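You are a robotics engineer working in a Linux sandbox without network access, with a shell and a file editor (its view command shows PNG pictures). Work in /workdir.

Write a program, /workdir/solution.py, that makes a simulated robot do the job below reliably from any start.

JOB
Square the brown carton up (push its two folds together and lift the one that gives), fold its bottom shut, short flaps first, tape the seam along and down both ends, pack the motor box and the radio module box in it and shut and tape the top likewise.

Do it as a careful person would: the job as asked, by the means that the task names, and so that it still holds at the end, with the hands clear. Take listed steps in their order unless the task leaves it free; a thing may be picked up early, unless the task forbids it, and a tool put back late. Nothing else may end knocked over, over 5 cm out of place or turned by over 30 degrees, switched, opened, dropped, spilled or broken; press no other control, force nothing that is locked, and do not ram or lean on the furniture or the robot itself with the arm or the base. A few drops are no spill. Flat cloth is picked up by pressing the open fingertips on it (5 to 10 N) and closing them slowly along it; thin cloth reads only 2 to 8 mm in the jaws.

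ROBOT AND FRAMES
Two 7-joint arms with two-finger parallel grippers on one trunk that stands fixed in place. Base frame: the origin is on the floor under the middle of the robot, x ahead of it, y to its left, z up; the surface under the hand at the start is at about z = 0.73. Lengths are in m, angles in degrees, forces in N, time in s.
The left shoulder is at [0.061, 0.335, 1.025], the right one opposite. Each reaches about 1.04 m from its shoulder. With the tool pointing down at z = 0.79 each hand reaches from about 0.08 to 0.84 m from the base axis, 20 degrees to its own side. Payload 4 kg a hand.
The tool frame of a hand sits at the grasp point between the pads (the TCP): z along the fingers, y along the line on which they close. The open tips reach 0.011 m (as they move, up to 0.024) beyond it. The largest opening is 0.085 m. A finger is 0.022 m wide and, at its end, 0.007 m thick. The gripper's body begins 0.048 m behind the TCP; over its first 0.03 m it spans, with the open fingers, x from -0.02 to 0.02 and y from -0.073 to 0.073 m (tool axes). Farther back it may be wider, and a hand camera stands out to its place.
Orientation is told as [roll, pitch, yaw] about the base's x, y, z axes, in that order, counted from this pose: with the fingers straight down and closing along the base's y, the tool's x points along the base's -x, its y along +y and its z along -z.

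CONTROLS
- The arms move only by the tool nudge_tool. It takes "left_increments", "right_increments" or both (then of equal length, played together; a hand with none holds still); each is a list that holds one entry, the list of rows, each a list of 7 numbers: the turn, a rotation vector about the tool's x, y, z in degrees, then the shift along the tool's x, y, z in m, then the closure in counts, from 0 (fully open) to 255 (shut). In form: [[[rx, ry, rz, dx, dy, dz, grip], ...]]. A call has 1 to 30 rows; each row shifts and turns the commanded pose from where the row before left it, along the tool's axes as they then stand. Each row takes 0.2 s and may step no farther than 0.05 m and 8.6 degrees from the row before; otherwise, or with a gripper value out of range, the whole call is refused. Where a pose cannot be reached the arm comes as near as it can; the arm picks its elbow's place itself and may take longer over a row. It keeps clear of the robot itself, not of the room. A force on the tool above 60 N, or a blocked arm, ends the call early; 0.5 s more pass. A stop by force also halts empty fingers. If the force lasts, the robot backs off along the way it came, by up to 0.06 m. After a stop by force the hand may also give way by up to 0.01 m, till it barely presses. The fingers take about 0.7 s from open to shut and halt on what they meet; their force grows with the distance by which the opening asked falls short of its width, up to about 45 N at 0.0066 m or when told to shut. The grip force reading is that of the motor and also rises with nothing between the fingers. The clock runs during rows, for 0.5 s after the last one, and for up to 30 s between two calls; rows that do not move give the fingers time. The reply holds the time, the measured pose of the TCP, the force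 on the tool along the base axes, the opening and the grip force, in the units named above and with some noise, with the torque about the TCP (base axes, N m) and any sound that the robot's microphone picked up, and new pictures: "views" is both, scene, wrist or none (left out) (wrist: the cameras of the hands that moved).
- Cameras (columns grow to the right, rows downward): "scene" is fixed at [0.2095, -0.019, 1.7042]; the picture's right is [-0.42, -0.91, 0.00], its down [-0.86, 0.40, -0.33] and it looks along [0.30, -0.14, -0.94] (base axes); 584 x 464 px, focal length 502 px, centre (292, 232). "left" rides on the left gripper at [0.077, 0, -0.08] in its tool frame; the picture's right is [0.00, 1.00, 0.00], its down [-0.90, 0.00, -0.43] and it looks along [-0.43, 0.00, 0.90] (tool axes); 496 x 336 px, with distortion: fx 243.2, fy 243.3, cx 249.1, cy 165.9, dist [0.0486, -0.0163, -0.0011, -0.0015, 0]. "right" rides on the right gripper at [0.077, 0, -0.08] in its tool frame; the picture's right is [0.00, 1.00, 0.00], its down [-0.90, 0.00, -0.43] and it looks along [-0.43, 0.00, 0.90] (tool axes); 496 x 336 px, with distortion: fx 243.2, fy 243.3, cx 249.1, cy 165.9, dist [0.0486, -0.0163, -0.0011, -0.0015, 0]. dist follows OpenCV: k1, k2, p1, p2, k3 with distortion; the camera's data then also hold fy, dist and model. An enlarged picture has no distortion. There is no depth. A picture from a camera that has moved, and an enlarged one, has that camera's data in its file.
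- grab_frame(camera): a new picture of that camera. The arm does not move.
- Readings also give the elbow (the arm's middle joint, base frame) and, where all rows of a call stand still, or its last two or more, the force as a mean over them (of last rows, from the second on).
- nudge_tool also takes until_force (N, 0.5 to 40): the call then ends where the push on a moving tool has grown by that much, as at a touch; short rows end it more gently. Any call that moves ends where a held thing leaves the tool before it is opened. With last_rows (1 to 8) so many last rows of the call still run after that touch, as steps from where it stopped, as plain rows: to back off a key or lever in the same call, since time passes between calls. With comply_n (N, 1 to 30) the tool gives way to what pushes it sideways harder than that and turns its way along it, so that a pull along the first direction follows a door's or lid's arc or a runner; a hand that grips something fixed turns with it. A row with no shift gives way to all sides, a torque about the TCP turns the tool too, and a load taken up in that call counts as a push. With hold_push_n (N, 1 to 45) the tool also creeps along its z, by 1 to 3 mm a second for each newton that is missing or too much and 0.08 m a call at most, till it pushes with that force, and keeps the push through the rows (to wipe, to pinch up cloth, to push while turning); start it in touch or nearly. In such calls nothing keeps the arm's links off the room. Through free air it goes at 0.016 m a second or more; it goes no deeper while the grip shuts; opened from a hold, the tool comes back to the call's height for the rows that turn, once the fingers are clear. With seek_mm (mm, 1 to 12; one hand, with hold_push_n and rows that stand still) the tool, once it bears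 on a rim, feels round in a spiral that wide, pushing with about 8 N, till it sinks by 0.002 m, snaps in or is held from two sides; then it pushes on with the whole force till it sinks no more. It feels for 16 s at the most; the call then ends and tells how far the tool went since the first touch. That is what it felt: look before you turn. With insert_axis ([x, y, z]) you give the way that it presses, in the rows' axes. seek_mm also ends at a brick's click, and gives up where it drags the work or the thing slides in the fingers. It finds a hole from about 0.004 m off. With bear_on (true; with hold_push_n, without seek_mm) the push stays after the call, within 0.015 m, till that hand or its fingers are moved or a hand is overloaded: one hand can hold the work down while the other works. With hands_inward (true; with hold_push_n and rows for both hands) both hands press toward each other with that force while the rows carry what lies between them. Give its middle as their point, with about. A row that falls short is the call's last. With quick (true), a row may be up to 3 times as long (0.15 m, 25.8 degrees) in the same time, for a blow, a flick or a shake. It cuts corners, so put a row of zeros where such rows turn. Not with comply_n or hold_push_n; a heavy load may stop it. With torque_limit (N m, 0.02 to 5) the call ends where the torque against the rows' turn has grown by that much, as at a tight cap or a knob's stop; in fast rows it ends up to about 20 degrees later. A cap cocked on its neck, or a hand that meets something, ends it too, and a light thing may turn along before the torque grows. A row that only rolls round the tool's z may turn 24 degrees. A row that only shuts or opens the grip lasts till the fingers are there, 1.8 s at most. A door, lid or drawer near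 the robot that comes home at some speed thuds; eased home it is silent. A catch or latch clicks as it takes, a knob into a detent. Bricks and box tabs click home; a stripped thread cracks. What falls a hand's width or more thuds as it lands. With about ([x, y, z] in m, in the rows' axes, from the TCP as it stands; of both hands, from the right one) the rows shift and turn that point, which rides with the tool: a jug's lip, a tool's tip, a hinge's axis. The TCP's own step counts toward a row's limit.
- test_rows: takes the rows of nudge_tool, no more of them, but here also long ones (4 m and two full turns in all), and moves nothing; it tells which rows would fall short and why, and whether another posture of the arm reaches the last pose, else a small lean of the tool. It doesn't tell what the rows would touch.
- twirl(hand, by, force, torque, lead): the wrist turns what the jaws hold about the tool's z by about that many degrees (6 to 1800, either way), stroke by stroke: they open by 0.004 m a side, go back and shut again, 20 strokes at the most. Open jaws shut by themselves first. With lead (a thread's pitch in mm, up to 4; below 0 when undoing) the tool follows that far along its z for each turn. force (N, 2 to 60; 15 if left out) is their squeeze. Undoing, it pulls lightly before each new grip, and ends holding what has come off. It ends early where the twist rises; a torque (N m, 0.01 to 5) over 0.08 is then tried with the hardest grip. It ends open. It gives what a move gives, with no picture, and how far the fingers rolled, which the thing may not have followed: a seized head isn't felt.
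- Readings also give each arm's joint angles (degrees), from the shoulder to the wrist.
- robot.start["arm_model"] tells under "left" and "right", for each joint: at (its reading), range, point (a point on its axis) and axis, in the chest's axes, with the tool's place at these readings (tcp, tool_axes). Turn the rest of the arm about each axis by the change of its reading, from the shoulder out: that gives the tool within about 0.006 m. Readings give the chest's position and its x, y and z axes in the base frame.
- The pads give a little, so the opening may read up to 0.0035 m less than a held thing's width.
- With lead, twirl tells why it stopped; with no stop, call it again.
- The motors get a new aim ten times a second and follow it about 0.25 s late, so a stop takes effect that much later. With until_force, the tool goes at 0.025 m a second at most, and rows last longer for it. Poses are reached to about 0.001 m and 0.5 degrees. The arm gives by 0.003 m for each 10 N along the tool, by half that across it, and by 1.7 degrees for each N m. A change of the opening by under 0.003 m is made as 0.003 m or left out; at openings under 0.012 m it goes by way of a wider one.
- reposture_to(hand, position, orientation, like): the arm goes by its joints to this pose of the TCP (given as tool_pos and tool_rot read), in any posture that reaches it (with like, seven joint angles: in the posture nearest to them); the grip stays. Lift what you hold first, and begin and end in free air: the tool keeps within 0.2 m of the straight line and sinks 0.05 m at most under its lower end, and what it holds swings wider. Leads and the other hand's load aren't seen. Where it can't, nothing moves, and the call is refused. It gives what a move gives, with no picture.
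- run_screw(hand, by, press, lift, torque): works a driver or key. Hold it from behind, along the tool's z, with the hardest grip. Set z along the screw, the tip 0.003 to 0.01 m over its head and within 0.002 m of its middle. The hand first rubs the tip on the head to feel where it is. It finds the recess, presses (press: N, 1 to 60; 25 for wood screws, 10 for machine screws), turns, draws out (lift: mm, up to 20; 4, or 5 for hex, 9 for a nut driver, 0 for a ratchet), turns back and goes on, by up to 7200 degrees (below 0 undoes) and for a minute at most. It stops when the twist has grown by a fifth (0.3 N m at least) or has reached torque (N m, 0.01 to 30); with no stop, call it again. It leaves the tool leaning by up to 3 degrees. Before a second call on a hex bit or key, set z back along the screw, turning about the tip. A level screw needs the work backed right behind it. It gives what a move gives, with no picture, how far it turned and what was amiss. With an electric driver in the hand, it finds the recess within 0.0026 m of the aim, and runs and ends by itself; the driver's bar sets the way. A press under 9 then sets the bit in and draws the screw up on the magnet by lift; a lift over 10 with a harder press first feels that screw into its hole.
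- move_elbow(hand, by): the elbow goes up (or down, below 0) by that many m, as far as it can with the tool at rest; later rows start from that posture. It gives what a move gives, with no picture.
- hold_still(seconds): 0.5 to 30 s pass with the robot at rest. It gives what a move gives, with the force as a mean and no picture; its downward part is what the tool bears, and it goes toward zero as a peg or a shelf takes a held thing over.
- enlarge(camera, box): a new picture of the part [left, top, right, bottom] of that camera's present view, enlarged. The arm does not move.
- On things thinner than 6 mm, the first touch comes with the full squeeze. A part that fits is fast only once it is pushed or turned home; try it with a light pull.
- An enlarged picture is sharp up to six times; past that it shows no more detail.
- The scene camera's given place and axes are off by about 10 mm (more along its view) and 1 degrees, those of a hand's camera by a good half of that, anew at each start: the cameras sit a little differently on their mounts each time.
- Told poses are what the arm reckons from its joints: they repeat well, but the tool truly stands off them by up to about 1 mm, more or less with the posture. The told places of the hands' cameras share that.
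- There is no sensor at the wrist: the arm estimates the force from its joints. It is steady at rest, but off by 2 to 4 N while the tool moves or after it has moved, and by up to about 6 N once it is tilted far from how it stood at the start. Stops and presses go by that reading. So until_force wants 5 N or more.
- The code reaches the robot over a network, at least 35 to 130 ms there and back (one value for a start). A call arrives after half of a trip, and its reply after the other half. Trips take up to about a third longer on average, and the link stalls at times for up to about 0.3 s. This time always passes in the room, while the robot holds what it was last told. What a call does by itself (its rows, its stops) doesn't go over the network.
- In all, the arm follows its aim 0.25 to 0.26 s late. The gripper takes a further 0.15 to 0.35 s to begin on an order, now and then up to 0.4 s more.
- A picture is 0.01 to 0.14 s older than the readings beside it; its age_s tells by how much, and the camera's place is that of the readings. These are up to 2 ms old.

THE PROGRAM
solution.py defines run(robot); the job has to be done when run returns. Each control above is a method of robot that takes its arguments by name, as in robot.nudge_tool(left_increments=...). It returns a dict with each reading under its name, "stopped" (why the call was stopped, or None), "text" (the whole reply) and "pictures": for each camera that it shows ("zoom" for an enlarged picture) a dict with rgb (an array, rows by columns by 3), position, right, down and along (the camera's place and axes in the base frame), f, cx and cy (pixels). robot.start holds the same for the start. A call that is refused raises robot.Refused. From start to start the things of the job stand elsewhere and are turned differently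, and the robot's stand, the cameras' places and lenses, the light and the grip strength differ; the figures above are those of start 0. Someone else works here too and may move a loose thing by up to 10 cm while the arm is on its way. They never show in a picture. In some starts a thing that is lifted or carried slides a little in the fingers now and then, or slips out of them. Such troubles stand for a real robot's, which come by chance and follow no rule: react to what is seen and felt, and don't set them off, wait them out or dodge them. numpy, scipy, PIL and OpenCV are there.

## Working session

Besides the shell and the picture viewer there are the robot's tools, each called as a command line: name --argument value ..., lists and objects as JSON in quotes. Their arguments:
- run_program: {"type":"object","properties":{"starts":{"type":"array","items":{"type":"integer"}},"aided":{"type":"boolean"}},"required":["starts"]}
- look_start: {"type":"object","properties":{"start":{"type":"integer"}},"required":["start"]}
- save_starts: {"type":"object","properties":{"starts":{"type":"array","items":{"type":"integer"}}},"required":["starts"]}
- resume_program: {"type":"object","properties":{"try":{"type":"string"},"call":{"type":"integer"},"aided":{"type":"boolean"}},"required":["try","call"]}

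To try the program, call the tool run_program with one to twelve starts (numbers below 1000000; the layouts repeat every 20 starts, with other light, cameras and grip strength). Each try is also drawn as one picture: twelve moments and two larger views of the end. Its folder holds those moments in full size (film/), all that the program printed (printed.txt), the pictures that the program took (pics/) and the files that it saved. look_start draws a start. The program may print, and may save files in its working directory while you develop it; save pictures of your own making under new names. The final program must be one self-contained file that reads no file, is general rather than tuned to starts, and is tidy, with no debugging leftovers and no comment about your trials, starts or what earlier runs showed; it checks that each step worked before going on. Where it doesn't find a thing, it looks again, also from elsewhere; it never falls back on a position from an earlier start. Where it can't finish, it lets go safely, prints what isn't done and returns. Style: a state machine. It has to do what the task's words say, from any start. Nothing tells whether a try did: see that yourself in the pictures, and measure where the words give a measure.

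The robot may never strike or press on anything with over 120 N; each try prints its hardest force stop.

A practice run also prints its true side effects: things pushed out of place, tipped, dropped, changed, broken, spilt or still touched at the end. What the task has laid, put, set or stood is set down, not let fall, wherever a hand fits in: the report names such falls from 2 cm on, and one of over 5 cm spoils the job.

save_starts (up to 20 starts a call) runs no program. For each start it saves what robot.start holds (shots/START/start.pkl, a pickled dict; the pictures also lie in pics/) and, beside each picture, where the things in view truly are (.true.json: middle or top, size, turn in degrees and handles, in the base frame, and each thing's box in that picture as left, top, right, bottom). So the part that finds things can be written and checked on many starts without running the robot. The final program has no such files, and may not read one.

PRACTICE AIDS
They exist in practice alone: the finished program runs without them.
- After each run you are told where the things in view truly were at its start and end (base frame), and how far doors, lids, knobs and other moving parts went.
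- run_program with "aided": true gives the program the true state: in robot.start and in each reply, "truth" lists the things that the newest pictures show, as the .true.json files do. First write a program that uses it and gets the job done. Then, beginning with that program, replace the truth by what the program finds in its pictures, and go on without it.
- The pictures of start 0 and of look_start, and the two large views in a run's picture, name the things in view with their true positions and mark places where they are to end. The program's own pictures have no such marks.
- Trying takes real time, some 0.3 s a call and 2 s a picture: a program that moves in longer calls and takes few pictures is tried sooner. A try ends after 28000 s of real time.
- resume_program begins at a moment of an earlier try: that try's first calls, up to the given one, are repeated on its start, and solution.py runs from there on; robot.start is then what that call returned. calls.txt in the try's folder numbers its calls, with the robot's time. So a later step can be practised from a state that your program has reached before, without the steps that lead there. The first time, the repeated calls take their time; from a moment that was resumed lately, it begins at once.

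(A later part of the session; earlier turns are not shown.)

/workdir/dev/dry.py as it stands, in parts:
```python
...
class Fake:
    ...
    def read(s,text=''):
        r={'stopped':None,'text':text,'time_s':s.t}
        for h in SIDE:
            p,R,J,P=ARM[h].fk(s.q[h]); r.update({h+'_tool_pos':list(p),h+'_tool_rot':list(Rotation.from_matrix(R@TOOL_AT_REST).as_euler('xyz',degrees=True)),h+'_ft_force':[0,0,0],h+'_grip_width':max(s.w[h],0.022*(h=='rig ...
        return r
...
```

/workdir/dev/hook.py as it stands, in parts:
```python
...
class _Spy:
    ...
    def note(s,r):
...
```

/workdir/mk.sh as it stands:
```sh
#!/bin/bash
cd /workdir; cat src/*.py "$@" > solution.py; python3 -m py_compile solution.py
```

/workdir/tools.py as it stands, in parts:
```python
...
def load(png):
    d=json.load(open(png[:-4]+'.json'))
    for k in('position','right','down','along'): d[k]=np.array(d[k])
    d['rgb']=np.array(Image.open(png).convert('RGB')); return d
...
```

run_program --starts '[47,48,49,51,52,53,54,56,58,59]' --aided true

```text
start 47: the program ran to its end; ended at 0 s after 0 calls; force stops 0; side effects: none; picture: runs/088_start47/film.png
truly, at the start (base frame, m): brown carton middle [0.328, -0.105, 0.732], turned -97.0 degrees; motor box middle [0.464, 0.113, 0.75], turned 70.0 degrees; brown carton inside top [0.286, -0.1, 0.803], turned -97.0 degrees; radio module box middle [0.311, 0.097, 0.746], turned -174.0 degrees; carton leaflet middle [0.644, -0.132, 0.863], turned -89.0 degrees; brown carton back top flap middle [0.395, -0.254, 0.741], turned to 0.0 degrees (shut 90.0, open 0.0); brown carton front top flap middle [0.411, -0.115, 0.732], turned to 0.0 degrees (shut 90.0, open 0.0); brown carton back wall middle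 [0.311, -0.244, 0.741], turned to 178.0 degrees (shut 90.0, open 0.0); brown carton left top flap middle [0.411, -0.085, 0.738], turned to 0.0 degrees (shut 90.0, open 0.0); brown carton left wall middle [0.332, -0.075, 0.738], turned to 2.0 degrees (shut 90.0, open 0.0); red tape gun middle [0.517, -0.495, 0.759], turned -7.0 degrees; brown carton back bottom flap middle [0.228, -0.234, 0.741], turned to 0.0 degrees (shut 90.0, open 0.0); brown carton front bottom flap middle [0.245, -0.095, 0.732], turned to 0.0 degrees (shut 90.0, open 0.0); brown carton left bottom flap middle [0.252, -0.066, 0.738], turned to 0.0 degrees (shut 90.0, open 0.0); folded orange t-shirt middle [0.39, 0.418, 0.761], turned -89.0 degrees; folded orange t-shirt middle [0.393, 0.422, 0.74], turned -91.0 degrees
truly, at the end (base frame, m): brown carton middle [0.328, -0.105, 0.732], turned -97.0 degrees; motor box middle [0.464, 0.113, 0.75], turned 70.0 degrees; brown carton inside top [0.286, -0.1, 0.803], turned -97.0 degrees; radio module box middle [0.311, 0.097, 0.746], turned -174.0 degrees; carton leaflet middle [0.644, -0.132, 0.863], turned -89.0 degrees; brown carton back top flap middle [0.395, -0.254, 0.741], turned to 0.0 degrees (shut 90.0, open 0.0); brown carton front top flap middle [0.411, -0.115, 0.732], turned to 0.0 degrees (shut 90.0, open 0.0); brown carton back wall middle [0.311, -0.244, 0.741], turned to 178.0 degrees (shut 90.0, open 0.0); brown carton left top flap middle [0.411, -0.085, 0.738], turned to 0.0 degrees (shut 90.0, open 0.0); brown carton left wall middle [0.332, -0.075, 0.738], turned to 2.0 degrees (shut 90.0, open 0.0); red tape gun middle [0.517, -0.495, 0.759], turned -7.0 degrees; brown carton back bottom flap middle [0.228, -0.234, 0.741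], turned to 0.0 degrees (shut 90.0, open 0.0); brown carton front bottom flap middle [0.245, -0.095, 0.732], turned to 0.0 degrees (shut 90.0, open 0.0); brown carton left bottom flap middle [0.252, -0.066, 0.738], turned to 0.0 degrees (shut 90.0, open 0.0); folded orange t-shirt middle [0.39, 0.418, 0.761], turned -89.0 degrees; folded orange t-shirt middle [0.393, 0.422, 0.74], turned -91.0 degrees
truly, parts that move: brown carton back top flap turns from 90 (shut) to 0 (open) degrees: 0 at the start, 0 to 0 on the way, 0 at the end; brown carton front top flap turns from 90 (shut) to 0 (open) degrees: 0 at the start, 0 to 0 on the way, 0 at the end; brown carton back wall turns from 90 (shut) to 0 (open) degrees: 178 at the start, 178 to 178 on the way, 178 at the end; brown carton left top flap turns from 90 (shut) to 0 (open) degrees: 0 at the start, 0 to 0 on the way, 0 at the end; brown carton left wall turns from 90 (shut) to 0 (open) degrees: 2 at the start, 2 to 2 on the way, 2 at the end; brown carton back bottom flap turns from 90 (shut) to 0 (open) degrees: 0 at the start, 0 to 0 on the way, 0 at the end; brown carton front bottom flap turns from 90 (shut) to 0 (open) degrees: 0 at the start, 0 to 0 on the way, 0 at the end; brown carton left bottom flap turns from 90 (shut) to 0 (open) degrees: 0 at the start, 0 to 0 on the way, 0 at the end
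CRASH

start 48: the program ran to its end; ended at 0 s after 0 calls; force stops 0; side effects: none; picture: runs/088_start48/film.png
truly, at the start (base frame, m): brown carton middle [0.369, -0.286, 0.732], turned -56.0 degrees; motor box middle [0.313, -0.011, 0.75], turned 163.0 degrees; brown carton inside top [0.334, -0.309, 0.803], turned -56.0 degrees; radio module box middle [0.475, 0.04, 0.746], turned 114.0 degrees; red tape gun middle [0.519, -0.647, 0.759], turned -4.0 degrees; brown carton left top flap middle [0.418, -0.216, 0.738], turned to 0.0 degrees (shut 90.0, open 0.0); brown carton back wall middle [0.447, -0.402, 0.741], turned to 178.0 degrees (shut 90.0, open 0.0); brown carton back bottom flap middle [0.378, -0.449, 0.741], turned to 0.0 degrees (shut 90.0, open 0.0); brown carton back top flap middle [0.517, -0.355, 0.741], turned to 0.0 degrees (shut 90.0, open 0.0); brown carton front top flap middle [0.438, -0.239, 0.732], turned to 0.0 degrees (shut 90.0, open 0.0); brown carton left wall middle [0.352, -0.261, 0.738], turned to 2.0 degrees (shut 90.0, open 0.0); folded orange t-shirt middle [0.44, 0.268, 0.761], turned -89.0 degrees; brown carton left bottom flap middle [0.286, -0.306, 0.738], turned to 0.0 degrees (shut 90.0, open 0.0); folded orange t-shirt middle [0.443, 0.272, 0.74], turned -91.0 degrees; brown carton front bottom flap middle [0.299, -0.333, 0.732], turned to 0.0 degrees (shut 90.0, open 0.0); carton leaflet middle [0.729, -0.195, 0.863], turned -93.0 degrees
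truly, at the end (base frame, m): brown carton middle [0.369, -0.286, 0.732], turned -56.0 degrees; motor box middle [0.313, -0.011, 0.75], turned 163.0 degrees; brown carton inside top [0.334, -0.309, 0.803], turned -56.0 degrees; radio module box middle [0.475, 0.04, 0.746], turned 114.0 degrees; red tape gun middle [0.519, -0.647, 0.759], turned -4.0 degrees; brown carton left top flap middle [0.418, -0.216, 0.738], turned to 0.0 degrees (shut 90.0, open 0.0); brown carton back wall middle [0.447, -0.402, 0.741], turned to 178.0 degrees (shut 90.0, open 0.0); brown carton back bottom flap middle [0.378, -0.449, 0.741], turned to 0.0 degrees (shut 90.0, open 0.0); brown carton back top flap middle [0.517, -0.355, 0.741], turned to 0.0 degrees (shut 90.0, open 0.0); brown carton front top flap middle [0.438, -0.239, 0.732], turned to 0.0 degrees (shut 90.0, open 0.0); brown carton left wall middle [0.352, -0.261, 0.738], turned to 2.0 degrees (shut 90.0, open 0.0); folded orange t-shirt middle [0.44, 0.268, 0.761], turned -89.0 degrees; brown carton left bottom flap middle [0.286, -0.306, 0.738], turned to 0.0 degrees (shut 90.0, open 0.0); folded orange t-shirt middle [0.443, 0.272, 0.74], turned -91.0 degrees; brown carton front bottom flap middle [0.299, -0.333, 0.732], turned to 0.0 degrees (shut 90.0, open 0.0); carton leaflet middle [0.729, -0.195, 0.863], turned -93.0 degrees
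truly, parts that move: brown carton left top flap turns from 90 (shut) to 0 (open) degrees: 0 at the start, 0 to 0 on the way, 0 at the end; brown carton back wall turns from 90 (shut) to 0 (open) degrees: 178 at the start, 178 to 178 on the way, 178 at the end; brown carton back bottom flap turns from 90 (shut) to 0 (open) degrees: 0 at the start, 0 to 0 on the way, 0 at the end; brown carton back top flap turns from 90 (shut) to 0 (open) degrees: 0 at the start, 0 to 0 on the way, 0 at the end; brown carton front top flap turns from 90 (shut) to 0 (open) degrees: 0 at the start, 0 to 0 on the way, 0 at the end; brown carton left wall turns from 90 (shut) to 0 (open) degrees: 2 at the start, 2 to 2 on the way, 2 at the end; brown carton left bottom flap turns from 90 (shut) to 0 (open) degrees: 0 at the start, 0 to 0 on the way, 0 at the end; brown carton front bottom flap turns from 90 (shut) to 0 (open) degrees: 0 at the start, 0 to 0 on the way, 0 at the end
CRASH

start 49: the program ran to its end; ended at 0 s after 0 calls; force stops 0; side effects: none; picture: runs/088_start49/film.png
truly, at the start (base frame, m): brown carton middle [0.475, 0.038, 0.732], turned -99.0 degrees; motor box middle [0.573, 0.195, 0.75], turned -92.0 degrees; brown carton inside top [0.434, 0.045, 0.803], turned -99.0 degrees; radio module box middle [0.464, 0.263, 0.746], turned -168.0 degrees; brown carton back wall middle [0.452, -0.1, 0.741], turned to 178.0 degrees (shut 90.0, open 0.0); brown carton back bottom flap middle [0.369, -0.086, 0.741], turned to 0.0 degrees (shut 90.0, open 0.0); brown carton back top flap middle [0.535, -0.114, 0.741], turned to 0.0 degrees (shut 90.0, open 0.0); brown carton right bottom flap middle [0.368, -0.117, 0.734], turned to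 -0.0 degrees (shut 90.0, open 0.0); brown carton left wall middle [0.48, 0.068, 0.738], turned to 2.0 degrees (shut 90.0, open 0.0); brown carton front bottom flap middle [0.392, 0.052, 0.732], turned to 0.0 degrees (shut 90.0, open 0.0); brown carton front top flap middle [0.558, 0.024, 0.732], turned to 0.0 degrees (shut 90.0, open 0.0); brown carton left bottom flap middle [0.401, 0.081, 0.738], turned to 0.0 degrees (shut 90.0, open 0.0); brown carton left top flap middle [0.559, 0.055, 0.738], turned to 0.0 degrees (shut 90.0, open 0.0); folded orange t-shirt middle [0.54, 0.468, 0.761], turned -89.0 degrees; folded orange t-shirt middle [0.543, 0.472, 0.74], turned -91.0 degrees; carton leaflet middle [0.839, 0.03, 0.863], turned -84.0 degrees
truly, at the end (base frame, m): brown carton middle [0.475, 0.038, 0.732], turned -99.0 degrees; motor box middle [0.573, 0.195, 0.75], turned -92.0 degrees; brown carton inside top [0.434, 0.045, 0.803], turned -99.0 degrees; radio module box middle [0.464, 0.263, 0.746], turned -168.0 degrees; brown carton back wall middle [0.452, -0.1, 0.741], turned to 178.0 degrees (shut 90.0, open 0.0); brown carton back bottom flap middle [0.369, -0.086, 0.741], turned to 0.0 degrees (shut 90.0, open 0.0); brown carton back top flap middle [0.535, -0.114, 0.741], turned to 0.0 degrees (shut 90.0, open 0.0); brown carton right bottom flap middle [0.368, -0.117, 0.734], turned to -0.0 degrees (shut 90.0, open 0.0); brown carton left wall middle [0.48, 0.068, 0.738], turned to 2.0 degrees (shut 90.0, open 0.0); brown carton front bottom flap middle [0.392, 0.052, 0.732], turned to 0.0 degrees (shut 90.0, open 0.0); brown carton front top flap middle [0.558, 0.024, 0.732], turned to 0.0 degrees (shut 90.0, open 0.0); brown carton left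 bottom flap middle [0.401, 0.081, 0.738], turned to 0.0 degrees (shut 90.0, open 0.0); brown carton left top flap middle [0.559, 0.055, 0.738], turned to 0.0 degrees (shut 90.0, open 0.0); folded orange t-shirt middle [0.54, 0.468, 0.761], turned -89.0 degrees; folded orange t-shirt middle [0.543, 0.472, 0.74], turned -91.0 degrees; carton leaflet middle [0.839, 0.03, 0.863], turned -84.0 degrees
truly, parts that move: brown carton back wall turns from 90 (shut) to 0 (open) degrees: 178 at the start, 178 to 178 on the way, 178 at the end; brown carton back bottom flap turns from 90 (shut) to 0 (open) degrees: 0 at the start, 0 to 0 on the way, 0 at the end; brown carton back top flap turns from 90 (shut) to 0 (open) degrees: 0 at the start, 0 to 0 on the way, 0 at the end; brown carton right bottom flap turns from 90 (shut) to 0 (open) degrees: -0 at the start, -0 to -0 on the way, -0 at the end; brown carton left wall turns from 90 (shut) to 0 (open) degrees: 2 at the start, 2 to 2 on the way, 2 at the end; brown carton front bottom flap turns from 90 (shut) to 0 (open) degrees: 0 at the start, 0 to 0 on the way, 0 at the end; brown carton front top flap turns from 90 (shut) to 0 (open) degrees: 0 at the start, 0 to 0 on the way, 0 at the end; brown carton left bottom flap turns from 90 (shut) to 0 (open) degrees: 0 at the start, 0 to 0 on the way, 0 at the end
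CRASH

start 51: the program ran to its end; ended at 0 s after 0 calls; force stops 0; side effects: none; picture: runs/088_start51/film.png
truly, at the start (base frame, m): brown carton middle [0.541, -0.207, 0.732], turned -121.0 degrees; motor box middle [0.458, 0.008, 0.75], turned 136.0 degrees; brown carton inside top [0.505, -0.185, 0.803], turned -121.0 degrees; radio module box middle [0.446, 0.127, 0.746], turned 0.0 degrees; brown carton back top flap middle [0.54, -0.37, 0.741], turned to 0.0 degrees (shut 90.0, open 0.0); brown carton back wall middle [0.468, -0.326, 0.741], turned to 178.0 degrees (shut 90.0, open 0.0); brown carton front top flap middle [0.613, -0.25, 0.732], turned to 0.0 degrees (shut 90.0, open 0.0); brown carton left top flap middle [0.625, -0.223, 0.738], turned to 0.0 degrees (shut 90.0, open 0.0); brown carton left wall middle [0.557, -0.181, 0.738], turned to 2.0 degrees (shut 90.0, open 0.0); brown carton back bottom flap middle [0.397, -0.282, 0.741], turned to 0.0 degrees (shut 90.0, open 0.0); brown carton right bottom flap middle [0.384, -0.31, 0.734], turned to -0.0 degrees (shut 90.0, open 0.0); brown carton front bottom flap middle [0.47, -0.163, 0.732], turned to 0.0 degrees (shut 90.0, open 0.0); brown carton left bottom flap middle [0.489, -0.139, 0.738], turned to 0.0 degrees (shut 90.0, open 0.0); carton leaflet middle [0.825, -0.299, 0.863], turned -94.0 degrees; red tape gun middle [0.493, -0.563, 0.759], turned -16.0 degrees; folded orange t-shirt middle [0.49, 0.318, 0.761], turned -89.0 degrees
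truly, at the end (base frame, m): brown carton middle [0.541, -0.207, 0.732], turned -121.0 degrees; motor box middle [0.458, 0.008, 0.75], turned 136.0 degrees; brown carton inside top [0.505, -0.185, 0.803], turned -121.0 degrees; radio module box middle [0.446, 0.127, 0.746], turned 0.0 degrees; brown carton back top flap middle [0.54, -0.37, 0.741], turned to 0.0 degrees (shut 90.0, open 0.0); brown carton back wall middle [0.468, -0.326, 0.741], turned to 178.0 degrees (shut 90.0, open 0.0); brown carton front top flap middle [0.613, -0.25, 0.732], turned to 0.0 degrees (shut 90.0, open 0.0); brown carton left top flap middle [0.625, -0.223, 0.738], turned to 0.0 degrees (shut 90.0, open 0.0); brown carton left wall middle [0.557, -0.181, 0.738], turned to 2.0 degrees (shut 90.0, open 0.0); brown carton back bottom flap middle [0.397, -0.282, 0.741], turned to 0.0 degrees (shut 90.0, open 0.0); brown carton right bottom flap middle [0.384, -0.31, 0.734], turned to -0.0 degrees (shut 90.0, open 0.0); brown carton front bottom flap middle [0.47, -0.163, 0.732], turned to 0.0 degrees (shut 90.0, open 0.0); brown carton left bottom flap middle [0.489, -0.139, 0.738], turned to 0.0 degrees (shut 90.0, open 0.0); carton leaflet middle [0.825, -0.299, 0.863], turned -94.0 degrees; red tape gun middle [0.493, -0.563, 0.759], turned -16.0 degrees; folded orange t-shirt middle [0.49, 0.318, 0.761], turned -89.0 degrees
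truly, parts that move: brown carton back top flap turns from 90 (shut) to 0 (open) degrees: 0 at the start, 0 to 0 on the way, 0 at the end; brown carton back wall turns from 90 (shut) to 0 (open) degrees: 178 at the start, 178 to 178 on the way, 178 at the end; brown carton front top flap turns from 90 (shut) to 0 (open) degrees: 0 at the start, 0 to 0 on the way, 0 at the end; brown carton left top flap turns from 90 (shut) to 0 (open) degrees: 0 at the start, 0 to 0 on the way, 0 at the end; brown carton left wall turns from 90 (shut) to 0 (open) degrees: 2 at the start, 2 to 2 on the way, 2 at the end; brown carton back bottom flap turns from 90 (shut) to 0 (open) degrees: 0 at the start, 0 to 0 on the way, 0 at the end; brown carton right bottom flap turns from 90 (shut) to 0 (open) degrees: -0 at the start, -0 to -0 on the way, -0 at the end; brown carton front bottom flap turns from 90 (shut) to 0 (open) degrees: 0 at the start, 0 to 0 on the way, 0 at the end
CRASH

start 52: the program ran to its end; ended at 0 s after 0 calls; force stops 0; side effects: none; picture: runs/088_start52/film.png
truly, at the start (base frame, m): brown carton middle [0.489, -0.116, 0.732], turned 15.0 degrees; motor box middle [0.571, 0.103, 0.75], turned -5.0 degrees; brown carton inside top [0.5, -0.157, 0.803], turned 15.0 degrees; radio module box middle [0.498, 0.212, 0.746], turned 140.0 degrees; brown carton left bottom flap middle [0.48, -0.201, 0.738], turned to 0.0 degrees (shut 90.0, open 0.0); brown carton front bottom flap middle [0.511, -0.197, 0.732], turned to 0.0 degrees (shut 90.0, open 0.0); red tape gun middle [0.529, -0.369, 0.759], turned 16.0 degrees; brown carton left wall middle [0.46, -0.124, 0.738], turned to 2.0 degrees (shut 90.0, open 0.0); folded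 orange t-shirt middle [0.49, 0.418, 0.761], turned -89.0 degrees; brown carton back bottom flap middle [0.646, -0.162, 0.741], turned to 0.0 degrees (shut 90.0, open 0.0); folded orange t-shirt middle [0.493, 0.422, 0.74], turned -91.0 degrees; brown carton left top flap middle [0.44, -0.046, 0.738], turned to 0.0 degrees (shut 90.0, open 0.0); brown carton back wall middle [0.625, -0.081, 0.741], turned to 178.0 degrees (shut 90.0, open 0.0); brown carton front top flap middle [0.468, -0.035, 0.732], turned to 0.0 degrees (shut 90.0, open 0.0); brown carton back top flap middle [0.603, 0.001, 0.741], turned to 0.0 degrees (shut 90.0, open 0.0); brown carton right top flap middle [0.633, 0.004, 0.734], turned to -0.0 degrees (shut 90.0, open 0.0)
truly, at the end (base frame, m): brown carton middle [0.489, -0.116, 0.732], turned 15.0 degrees; motor box middle [0.571, 0.103, 0.75], turned -5.0 degrees; brown carton inside top [0.5, -0.157, 0.803], turned 15.0 degrees; radio module box middle [0.498, 0.212, 0.746], turned 140.0 degrees; brown carton left bottom flap middle [0.48, -0.201, 0.738], turned to 0.0 degrees (shut 90.0, open 0.0); brown carton front bottom flap middle [0.511, -0.197, 0.732], turned to 0.0 degrees (shut 90.0, open 0.0); red tape gun middle [0.529, -0.369, 0.759], turned 16.0 degrees; brown carton left wall middle [0.46, -0.124, 0.738], turned to 2.0 degrees (shut 90.0, open 0.0); folded orange t-shirt middle [0.49, 0.418, 0.761], turned -89.0 degrees; brown carton back bottom flap middle [0.646, -0.162, 0.741], turned to 0.0 degrees (shut 90.0, open 0.0); folded orange t-shirt middle [0.493, 0.422, 0.74], turned -91.0 degrees; brown carton left top flap middle [0.44, -0.046, 0.738], turned to 0.0 degrees (shut 90.0, open 0.0); brown carton back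 wall middle [0.625, -0.081, 0.741], turned to 178.0 degrees (shut 90.0, open 0.0); brown carton front top flap middle [0.468, -0.035, 0.732], turned to 0.0 degrees (shut 90.0, open 0.0); brown carton back top flap middle [0.603, 0.001, 0.741], turned to 0.0 degrees (shut 90.0, open 0.0); brown carton right top flap middle [0.633, 0.004, 0.734], turned to -0.0 degrees (shut 90.0, open 0.0)
truly, parts that move: brown carton left bottom flap turns from 90 (shut) to 0 (open) degrees: 0 at the start, 0 to 0 on the way, 0 at the end; brown carton front bottom flap turns from 90 (shut) to 0 (open) degrees: 0 at the start, 0 to 0 on the way, 0 at the end; brown carton left wall turns from 90 (shut) to 0 (open) degrees: 2 at the start, 2 to 2 on the way, 2 at the end; brown carton back bottom flap turns from 90 (shut) to 0 (open) degrees: 0 at the start, 0 to 0 on the way, 0 at the end; brown carton left top flap turns from 90 (shut) to 0 (open) degrees: 0 at the start, 0 to 0 on the way, 0 at the end; brown carton back wall turns from 90 (shut) to 0 (open) degrees: 178 at the start, 178 to 178 on the way, 178 at the end; brown carton front top flap turns from 90 (shut) to 0 (open) degrees: 0 at the start, 0 to 0 on the way, 0 at the end; brown carton back top flap turns from 90 (shut) to 0 (open) degrees: 0 at the start, 0 to 0 on the way, 0 at the end
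CRASH

start 53: the program ran to its end; ended at 0 s after 0 calls; force stops 0; side effects: none; picture: runs/088_start53/film.png
truly, at the start (base frame, m): brown carton middle [0.483, -0.02, 0.732], turned 7.0 degrees; motor box middle [0.35, 0.134, 0.75], turned -154.0 degrees; brown carton inside top [0.488, -0.061, 0.803], turned 7.0 degrees; radio module box middle [0.458, 0.15, 0.746], turned -137.0 degrees; folded orange t-shirt middle [0.49, 0.368, 0.761], turned -89.0 degrees; brown carton left bottom flap middle [0.463, -0.103, 0.738], turned to 0.0 degrees (shut 90.0, open 0.0); brown carton front bottom flap middle [0.493, -0.103, 0.732], turned to 0.0 degrees (shut 90.0, open 0.0); brown carton back bottom flap middle [0.632, -0.085, 0.741], turned to 0.0 degrees (shut 90.0, open 0.0); brown carton left wall middle [0.453, -0.023, 0.738], turned to 2.0 degrees (shut 90.0, open 0.0); red tape gun middle [0.486, -0.427, 0.759], turned 21.0 degrees; brown carton back wall middle [0.622, -0.002, 0.741], turned to 178.0 degrees (shut 90.0, open 0.0); brown carton front top flap middle [0.473, 0.064, 0.732], turned to 0.1 degrees (shut 90.0, open 0.0); brown carton left top flap middle [0.443, 0.056, 0.738], turned to 0.0 degrees (shut 90.0, open 0.0); brown carton back top flap middle [0.611, 0.081, 0.741], turned to 0.0 degrees (shut 90.0, open 0.0); carton leaflet middle [0.825, -0.132, 0.863], turned -101.0 degrees
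truly, at the end (base frame, m): brown carton middle [0.483, -0.02, 0.732], turned 7.0 degrees; motor box middle [0.35, 0.134, 0.75], turned -154.0 degrees; brown carton inside top [0.488, -0.061, 0.803], turned 7.0 degrees; radio module box middle [0.458, 0.15, 0.746], turned -137.0 degrees; folded orange t-shirt middle [0.49, 0.368, 0.761], turned -89.0 degrees; brown carton left bottom flap middle [0.463, -0.103, 0.738], turned to 0.0 degrees (shut 90.0, open 0.0); brown carton front bottom flap middle [0.493, -0.103, 0.732], turned to 0.0 degrees (shut 90.0, open 0.0); brown carton back bottom flap middle [0.632, -0.085, 0.741], turned to 0.0 degrees (shut 90.0, open 0.0); brown carton left wall middle [0.453, -0.023, 0.738], turned to 2.0 degrees (shut 90.0, open 0.0); red tape gun middle [0.486, -0.427, 0.759], turned 21.0 degrees; brown carton back wall middle [0.622, -0.002, 0.741], turned to 178.0 degrees (shut 90.0, open 0.0); brown carton front top flap middle [0.473, 0.064, 0.732], turned to 0.1 degrees (shut 90.0, open 0.0); brown carton left top flap middle [0.443, 0.056, 0.738], turned to 0.0 degrees (shut 90.0, open 0.0); brown carton back top flap middle [0.611, 0.081, 0.741], turned to 0.0 degrees (shut 90.0, open 0.0); carton leaflet middle [0.825, -0.132, 0.863], turned -101.0 degrees
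truly, parts that move: brown carton left bottom flap turns from 90 (shut) to 0 (open) degrees: 0 at the start, 0 to 0 on the way, 0 at the end; brown carton front bottom flap turns from 90 (shut) to 0 (open) degrees: 0 at the start, 0 to 0 on the way, 0 at the end; brown carton back bottom flap turns from 90 (shut) to 0 (open) degrees: 0 at the start, 0 to 0 on the way, 0 at the end; brown carton left wall turns from 90 (shut) to 0 (open) degrees: 2 at the start, 2 to 2 on the way, 2 at the end; brown carton back wall turns from 90 (shut) to 0 (open) degrees: 178 at the start, 178 to 178 on the way, 178 at the end; brown carton front top flap turns from 90 (shut) to 0 (open) degrees: 0.1 at the start, 0.1 to 0.1 on the way, 0.1 at the end; brown carton left top flap turns from 90 (shut) to 0 (open) degrees: 0 at the start, 0 to 0 on the way, 0 at the end; brown carton back top flap turns from 90 (shut) to 0 (open) degrees: 0 at the start, 0 to 0 on the way, 0 at the end
CRASH

start 54: the program ran to its end; ended at 0 s after 0 calls; force stops 0; side effects: none; picture: runs/088_start54/film.png
truly, at the start (base frame, m): brown carton middle [0.406, -0.028, 0.732], turned -89.0 degrees; motor box middle [0.323, 0.128, 0.75], turned 152.0 degrees; brown carton inside top [0.364, -0.029, 0.803], turned -89.0 degrees; radio module box middle [0.432, 0.224, 0.746], turned 63.0 degrees; folded orange t-shirt middle [0.44, 0.468, 0.761], turned -89.0 degrees; folded orange t-shirt middle [0.443, 0.472, 0.74], turned -91.0 degrees; brown carton back wall middle [0.409, -0.167, 0.741], turned to 178.0 degrees (shut 90.0, open 0.0); brown carton back top flap middle [0.493, -0.165, 0.741], turned to 0.0 degrees (shut 90.0, open 0.0); brown carton back bottom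 flap middle [0.325, -0.169, 0.741], turned to 0.0 degrees (shut 90.0, open 0.0); brown carton front top flap middle [0.489, -0.026, 0.732], turned to 0.0 degrees (shut 90.0, open 0.0); brown carton left wall middle [0.405, 0.003, 0.738], turned to 2.0 degrees (shut 90.0, open 0.0); brown carton left top flap middle [0.485, 0.005, 0.738], turned to 0.0 degrees (shut 90.0, open 0.0); brown carton front bottom flap middle [0.322, -0.03, 0.732], turned to 0.0 degrees (shut 90.0, open 0.0); brown carton left bottom flap middle [0.325, 0.001, 0.738], turned to 0.0 degrees (shut 90.0, open 0.0); carton leaflet middle [0.738, 0.06, 0.863], turned -79.0 degrees; red tape gun middle [0.6, -0.415, 0.759], turned -16.0 degrees
truly, at the end (base frame, m): brown carton middle [0.406, -0.028, 0.732], turned -89.0 degrees; motor box middle [0.323, 0.128, 0.75], turned 152.0 degrees; brown carton inside top [0.364, -0.029, 0.803], turned -89.0 degrees; radio module box middle [0.432, 0.224, 0.746], turned 63.0 degrees; folded orange t-shirt middle [0.44, 0.468, 0.761], turned -89.0 degrees; folded orange t-shirt middle [0.443, 0.472, 0.74], turned -91.0 degrees; brown carton back wall middle [0.409, -0.167, 0.741], turned to 178.0 degrees (shut 90.0, open 0.0); brown carton back top flap middle [0.493, -0.165, 0.741], turned to 0.0 degrees (shut 90.0, open 0.0); brown carton back bottom flap middle [0.325, -0.169, 0.741], turned to 0.0 degrees (shut 90.0, open 0.0); brown carton front top flap middle [0.489, -0.026, 0.732], turned to 0.0 degrees (shut 90.0, open 0.0); brown carton left wall middle [0.405, 0.003, 0.738], turned to 2.0 degrees (shut 90.0, open 0.0); brown carton left top flap middle [0.485, 0.005, 0.738], turned to 0.0 degrees (shut 90.0, open 0.0); brown carton front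 bottom flap middle [0.322, -0.03, 0.732], turned to 0.0 degrees (shut 90.0, open 0.0); brown carton left bottom flap middle [0.325, 0.001, 0.738], turned to 0.0 degrees (shut 90.0, open 0.0); carton leaflet middle [0.738, 0.06, 0.863], turned -79.0 degrees; red tape gun middle [0.6, -0.415, 0.759], turned -16.0 degrees
truly, parts that move: brown carton back wall turns from 90 (shut) to 0 (open) degrees: 178 at the start, 178 to 178 on the way, 178 at the end; brown carton back top flap turns from 90 (shut) to 0 (open) degrees: 0 at the start, 0 to 0 on the way, 0 at the end; brown carton back bottom flap turns from 90 (shut) to 0 (open) degrees: 0 at the start, 0 to 0 on the way, 0 at the end; brown carton front top flap turns from 90 (shut) to 0 (open) degrees: 0 at the start, 0 to 0 on the way, 0 at the end; brown carton left wall turns from 90 (shut) to 0 (open) degrees: 2 at the start, 2 to 2 on the way, 2 at the end; brown carton left top flap turns from 90 (shut) to 0 (open) degrees: 0 at the start, 0 to 0 on the way, 0 at the end; brown carton front bottom flap turns from 90 (shut) to 0 (open) degrees: 0 at the start, 0 to 0 on the way, 0 at the end; brown carton left bottom flap turns from 90 (shut) to 0 (open) degrees: 0 at the start, 0 to 0 on the way, 0 at the end
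CRASH

start 56: the program ran to its end; ended at 0 s after 0 calls; force stops 0; side effects: none; picture: runs/088_start56/film.png
truly, at the start (base frame, m): brown carton middle [0.416, -0.008, 0.732], turned -79.0 degrees; motor box middle [0.421, 0.269, 0.75], turned 26.0 degrees; brown carton inside top [0.375, -0.016, 0.803], turned -79.0 degrees; radio module box middle [0.568, 0.176, 0.746], turned -102.0 degrees; brown carton back top flap middle [0.524, -0.13, 0.741], turned to 0.0 degrees (shut 90.0, open 0.0); brown carton back wall middle [0.442, -0.145, 0.741], turned to 178.0 degrees (shut 90.0, open 0.0); brown carton front top flap middle [0.499, 0.008, 0.732], turned to 0.0 degrees (shut 90.0, open 0.0); brown carton left top flap middle [0.489, 0.037, 0.738], turned to 0.0 degrees (shut 90.0, open 0.0); brown carton back bottom flap middle [0.36, -0.161, 0.741], turned to 0.0 degrees (shut 90.0, open 0.0); red tape gun middle [0.532, -0.338, 0.759], turned 6.0 degrees; brown carton left wall middle [0.411, 0.022, 0.738], turned to 2.0 degrees (shut 90.0, open 0.0); folded orange t-shirt middle [0.44, 0.468, 0.761], turned -89.0 degrees; folded orange t-shirt middle [0.443, 0.472, 0.74], turned -91.0 degrees; carton leaflet middle [0.792, -0.021, 0.863], turned -87.0 degrees; brown carton front bottom flap middle [0.334, -0.023, 0.732], turned to 0.0 degrees (shut 90.0, open 0.0); brown carton left bottom flap middle [0.332, 0.007, 0.738], turned to 0.0 degrees (shut 90.0, open 0.0)
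truly, at the end (base frame, m): brown carton middle [0.416, -0.008, 0.732], turned -79.0 degrees; motor box middle [0.421, 0.269, 0.75], turned 26.0 degrees; brown carton inside top [0.375, -0.016, 0.803], turned -79.0 degrees; radio module box middle [0.568, 0.176, 0.746], turned -102.0 degrees; brown carton back top flap middle [0.524, -0.13, 0.741], turned to 0.0 degrees (shut 90.0, open 0.0); brown carton back wall middle [0.442, -0.145, 0.741], turned to 178.0 degrees (shut 90.0, open 0.0); brown carton front top flap middle [0.499, 0.008, 0.732], turned to 0.0 degrees (shut 90.0, open 0.0); brown carton left top flap middle [0.489, 0.037, 0.738], turned to 0.0 degrees (shut 90.0, open 0.0); brown carton back bottom flap middle [0.36, -0.161, 0.741], turned to 0.0 degrees (shut 90.0, open 0.0); red tape gun middle [0.532, -0.338, 0.759], turned 6.0 degrees; brown carton left wall middle [0.411, 0.022, 0.738], turned to 2.0 degrees (shut 90.0, open 0.0); folded orange t-shirt middle [0.44, 0.468, 0.761], turned -89.0 degrees; folded orange t-shirt middle [0.443, 0.472, 0.74], turned -91.0 degrees; carton leaflet middle [0.792, -0.021, 0.863], turned -87.0 degrees; brown carton front bottom flap middle [0.334, -0.023, 0.732], turned to 0.0 degrees (shut 90.0, open 0.0); brown carton left bottom flap middle [0.332, 0.007, 0.738], turned to 0.0 degrees (shut 90.0, open 0.0)
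truly, parts that move: brown carton back top flap turns from 90 (shut) to 0 (open) degrees: 0 at the start, 0 to 0 on the way, 0 at the end; brown carton back wall turns from 90 (shut) to 0 (open) degrees: 178 at the start, 178 to 178 on the way, 178 at the end; brown carton front top flap turns from 90 (shut) to 0 (open) degrees: 0 at the start, 0 to 0 on the way, 0 at the end; brown carton left top flap turns from 90 (shut) to 0 (open) degrees: 0 at the start, 0 to 0 on the way, 0 at the end; brown carton back bottom flap turns from 90 (shut) to 0 (open) degrees: 0 at the start, 0 to 0 on the way, 0 at the end; brown carton left wall turns from 90 (shut) to 0 (open) degrees: 2 at the start, 2 to 2 on the way, 2 at the end; brown carton front bottom flap turns from 90 (shut) to 0 (open) degrees: 0 at the start, 0 to 0 on the way, 0 at the end; brown carton left bottom flap turns from 90 (shut) to 0 (open) degrees: 0 at the start, 0 to 0 on the way, 0 at the end
CRASH

start 58: the program ran to its end; ended at 0 s after 0 calls; force stops 0; side effects: none; picture: runs/088_start58/film.png
truly, at the start (base frame, m): brown carton middle [0.36, -0.321, 0.732], turned -69.0 degrees; motor box middle [0.429, -0.096, 0.75], turned 27.0 degrees; brown carton inside top [0.321, -0.336, 0.803], turned -69.0 degrees; radio module box middle [0.55, 0.053, 0.746], turned 142.0 degrees; red tape gun middle [0.56, -0.624, 0.759], turned 15.0 degrees; brown carton back wall middle [0.41, -0.452, 0.741], turned to 178.0 degrees (shut 90.0, open 0.0); brown carton back bottom flap middle [0.332, -0.482, 0.741], turned to 0.0 degrees (shut 90.0, open 0.0); brown carton back top flap middle [0.489, -0.422, 0.741], turned to 0.0 degrees (shut 90.0, open 0.0); brown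 carton left top flap middle [0.424, -0.264, 0.738], turned to 0.0 degrees (shut 90.0, open 0.0); brown carton left wall middle [0.35, -0.293, 0.738], turned to 2.0 degrees (shut 90.0, open 0.0); folded orange t-shirt middle [0.39, 0.268, 0.761], turned -89.0 degrees; brown carton front top flap middle [0.439, -0.291, 0.732], turned to 0.0 degrees (shut 90.0, open 0.0); brown carton front bottom flap middle [0.282, -0.351, 0.732], turned to 0.0 degrees (shut 90.0, open 0.0); folded orange t-shirt middle [0.393, 0.272, 0.74], turned -91.0 degrees; brown carton left bottom flap middle [0.275, -0.321, 0.738], turned to 0.0 degrees (shut 90.0, open 0.0)
truly, at the end (base frame, m): brown carton middle [0.36, -0.321, 0.732], turned -69.0 degrees; motor box middle [0.429, -0.096, 0.75], turned 27.0 degrees; brown carton inside top [0.321, -0.336, 0.803], turned -69.0 degrees; radio module box middle [0.55, 0.053, 0.746], turned 142.0 degrees; red tape gun middle [0.56, -0.624, 0.759], turned 15.0 degrees; brown carton back wall middle [0.41, -0.452, 0.741], turned to 178.0 degrees (shut 90.0, open 0.0); brown carton back bottom flap middle [0.332, -0.482, 0.741], turned to 0.0 degrees (shut 90.0, open 0.0); brown carton back top flap middle [0.489, -0.422, 0.741], turned to 0.0 degrees (shut 90.0, open 0.0); brown carton left top flap middle [0.424, -0.264, 0.738], turned to 0.0 degrees (shut 90.0, open 0.0); brown carton left wall middle [0.35, -0.293, 0.738], turned to 2.0 degrees (shut 90.0, open 0.0); folded orange t-shirt middle [0.39, 0.268, 0.761], turned -89.0 degrees; brown carton front top flap middle [0.439, -0.291, 0.732], turned to 0.0 degrees (shut 90.0, open 0.0); brown carton front bottom flap middle [0.282, -0.351, 0.732], turned to 0.0 degrees (shut 90.0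, open 0.0); folded orange t-shirt middle [0.393, 0.272, 0.74], turned -91.0 degrees; brown carton left bottom flap middle [0.275, -0.321, 0.738], turned to 0.0 degrees (shut 90.0, open 0.0)
truly, parts that move: brown carton back wall turns from 90 (shut) to 0 (open) degrees: 178 at the start, 178 to 178 on the way, 178 at the end; brown carton back bottom flap turns from 90 (shut) to 0 (open) degrees: 0 at the start, 0 to 0 on the way, 0 at the end; brown carton back top flap turns from 90 (shut) to 0 (open) degrees: 0 at the start, 0 to 0 on the way, 0 at the end; brown carton left top flap turns from 90 (shut) to 0 (open) degrees: 0 at the start, 0 to 0 on the way, 0 at the end; brown carton left wall turns from 90 (shut) to 0 (open) degrees: 2 at the start, 2 to 2 on the way, 2 at the end; brown carton front top flap turns from 90 (shut) to 0 (open) degrees: 0 at the start, 0 to 0 on the way, 0 at the end; brown carton front bottom flap turns from 90 (shut) to 0 (open) degrees: 0 at the start, 0 to 0 on the way, 0 at the end; brown carton left bottom flap turns from 90 (shut) to 0 (open) degrees: 0 at the start, 0 to 0 on the way, 0 at the end
CRASH

start 59: the program ran to its end; ended at 0 s after 0 calls; force stops 0; side effects: none; picture: runs/088_start59/film.png
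truly, at the start (base frame, m): brown carton middle [0.49, -0.163, 0.732], turned -91.0 degrees; motor box middle [0.572, 0.093, 0.75], turned -132.0 degrees; brown carton inside top [0.448, -0.162, 0.803], turned -91.0 degrees; radio module box middle [0.394, 0.05, 0.746], turned 6.0 degrees; red tape gun middle [0.518, -0.477, 0.759], turned 10.0 degrees; brown carton back wall middle [0.488, -0.303, 0.741], turned to 178.0 degrees (shut 90.0, open 0.0); brown carton back top flap middle [0.572, -0.304, 0.741], turned to 0.0 degrees (shut 90.0, open 0.0); brown carton back bottom flap middle [0.405, -0.301, 0.741], turned to 0.0 degrees (shut 90.0, open 0.0); brown carton left top flap middle [0.571, -0.134, 0.738], turned to 0.0 degrees (shut 90.0, open 0.0); brown carton left wall middle [0.491, -0.133, 0.738], turned to 2.0 degrees (shut 90.0, open 0.0); brown carton left bottom flap middle [0.411, -0.132, 0.738], turned to 0.0 degrees (shut 90.0, open 0.0); folded orange t-shirt middle [0.49, 0.368, 0.761], turned -89.0 degrees; brown carton front top flap middle [0.574, -0.164, 0.732], turned to 0.0 degrees (shut 90.0, open 0.0); folded orange t-shirt middle [0.493, 0.372, 0.74], turned -91.0 degrees; brown carton front bottom flap middle [0.407, -0.162, 0.732], turned to 0.0 degrees (shut 90.0, open 0.0); carton leaflet middle [0.834, -0.264, 0.863], turned -92.0 degrees
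truly, at the end (base frame, m): brown carton middle [0.49, -0.163, 0.732], turned -91.0 degrees; motor box middle [0.572, 0.093, 0.75], turned -132.0 degrees; brown carton inside top [0.448, -0.162, 0.803], turned -91.0 degrees; radio module box middle [0.394, 0.05, 0.746], turned 6.0 degrees; red tape gun middle [0.518, -0.477, 0.759], turned 10.0 degrees; brown carton back wall middle [0.488, -0.303, 0.741], turned to 178.0 degrees (shut 90.0, open 0.0); brown carton back top flap middle [0.572, -0.304, 0.741], turned to 0.0 degrees (shut 90.0, open 0.0); brown carton back bottom flap middle [0.405, -0.301, 0.741], turned to 0.0 degrees (shut 90.0, open 0.0); brown carton left top flap middle [0.571, -0.134, 0.738], turned to 0.0 degrees (shut 90.0, open 0.0); brown carton left wall middle [0.491, -0.133, 0.738], turned to 2.0 degrees (shut 90.0, open 0.0); brown carton left bottom flap middle [0.411, -0.132, 0.738], turned to 0.0 degrees (shut 90.0, open 0.0); folded orange t-shirt middle [0.49, 0.368, 0.761], turned -89.0 degrees; brown carton front top flap middle [0.574, -0.164, 0.732], turned to 0.0 degrees (shut 90.0, open 0.0); folded orange t-shirt middle [0.493, 0.372, 0.74], turned -91.0 degrees; brown carton front bottom flap middle [0.407, -0.162, 0.732], turned to 0.0 degrees (shut 90.0, open 0.0); carton leaflet middle [0.834, -0.264, 0.863], turned -92.0 degrees
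truly, parts that move: brown carton back wall turns from 90 (shut) to 0 (open) degrees: 178 at the start, 178 to 178 on the way, 178 at the end; brown carton back top flap turns from 90 (shut) to 0 (open) degrees: 0 at the start, 0 to 0 on the way, 0 at the end; brown carton back bottom flap turns from 90 (shut) to 0 (open) degrees: 0 at the start, 0 to 0 on the way, 0 at the end; brown carton left top flap turns from 90 (shut) to 0 (open) degrees: 0 at the start, 0 to 0 on the way, 0 at the end; brown carton left wall turns from 90 (shut) to 0 (open) degrees: 2 at the start, 2 to 2 on the way, 2 at the end; brown carton left bottom flap turns from 90 (shut) to 0 (open) degrees: 0 at the start, 0 to 0 on the way, 0 at the end; brown carton front top flap turns from 90 (shut) to 0 (open) degrees: 0 at the start, 0 to 0 on the way, 0 at the end; brown carton front bottom flap turns from 90 (shut) to 0 (open) degrees: 0 at the start, 0 to 0 on the way, 0 at the end
CRASH
```

```bash
cd /workdir; tail -6 runs/088_start47/log.txt; grep -n "_STILL" dev/hook.py | cut -c1-150
```

```text
    s._r=r; s.start=dict(r.start); s.Refused=r.Refused; s.note(r.start)
                                                        ~~~~~~^^^^^^^^^
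  File "solution.py", line 1752, in note
    k=(x['name'],x['centre'][2]>0.75)
                 ~^^^^^^^^^^
KeyError: 'centre'
10:_JOB=[None]; _STILL={}
25:                    if k in _STILL and np.linalg.norm(vec(*x['centre'])-_STILL[k])>0.0018: print(f'      [{_N[0]}] NUDGED',k[0],(1000*(vec(*x['cent
26:                    _STILL[k]=vec(*x['centre'])
```

```bash
cd /workdir; sed -i "s/k=(x\['name'\],x\['centre'\]\[2\]>0.75)/k=(x['name'],x['centre'][2]>0.75) if 'centre' in x else ('',0)/" dev/hook.py; ./mk.sh dev/hook.py; python3 - <<'E'
import json,glob
ns={'__name__':'x'}; exec(open('/workdir/solution.py').read(),ns)
for f in glob.glob('/workdir/shots/[0-3]/pics/*.true.json'): ns['_Spy'].note(None,{'truth':json.load(open(f))['things']+[{'name':'x','top':[0,0,0]}]})
print('ok')
E
```

```text
      [0] NUDGED folded orange t-shirt [150.  50.   0.]
      [0] NUDGED folded orange t-shirt [ -50. -100.    0.]
      [0] NUDGED carton leaflet [ 104. -176.    0.]
      [0] NUDGED carton leaflet [-109.   38.    0.]
      [0] NUDGED folded orange t-shirt [-100.   50.    0.]
ok
```

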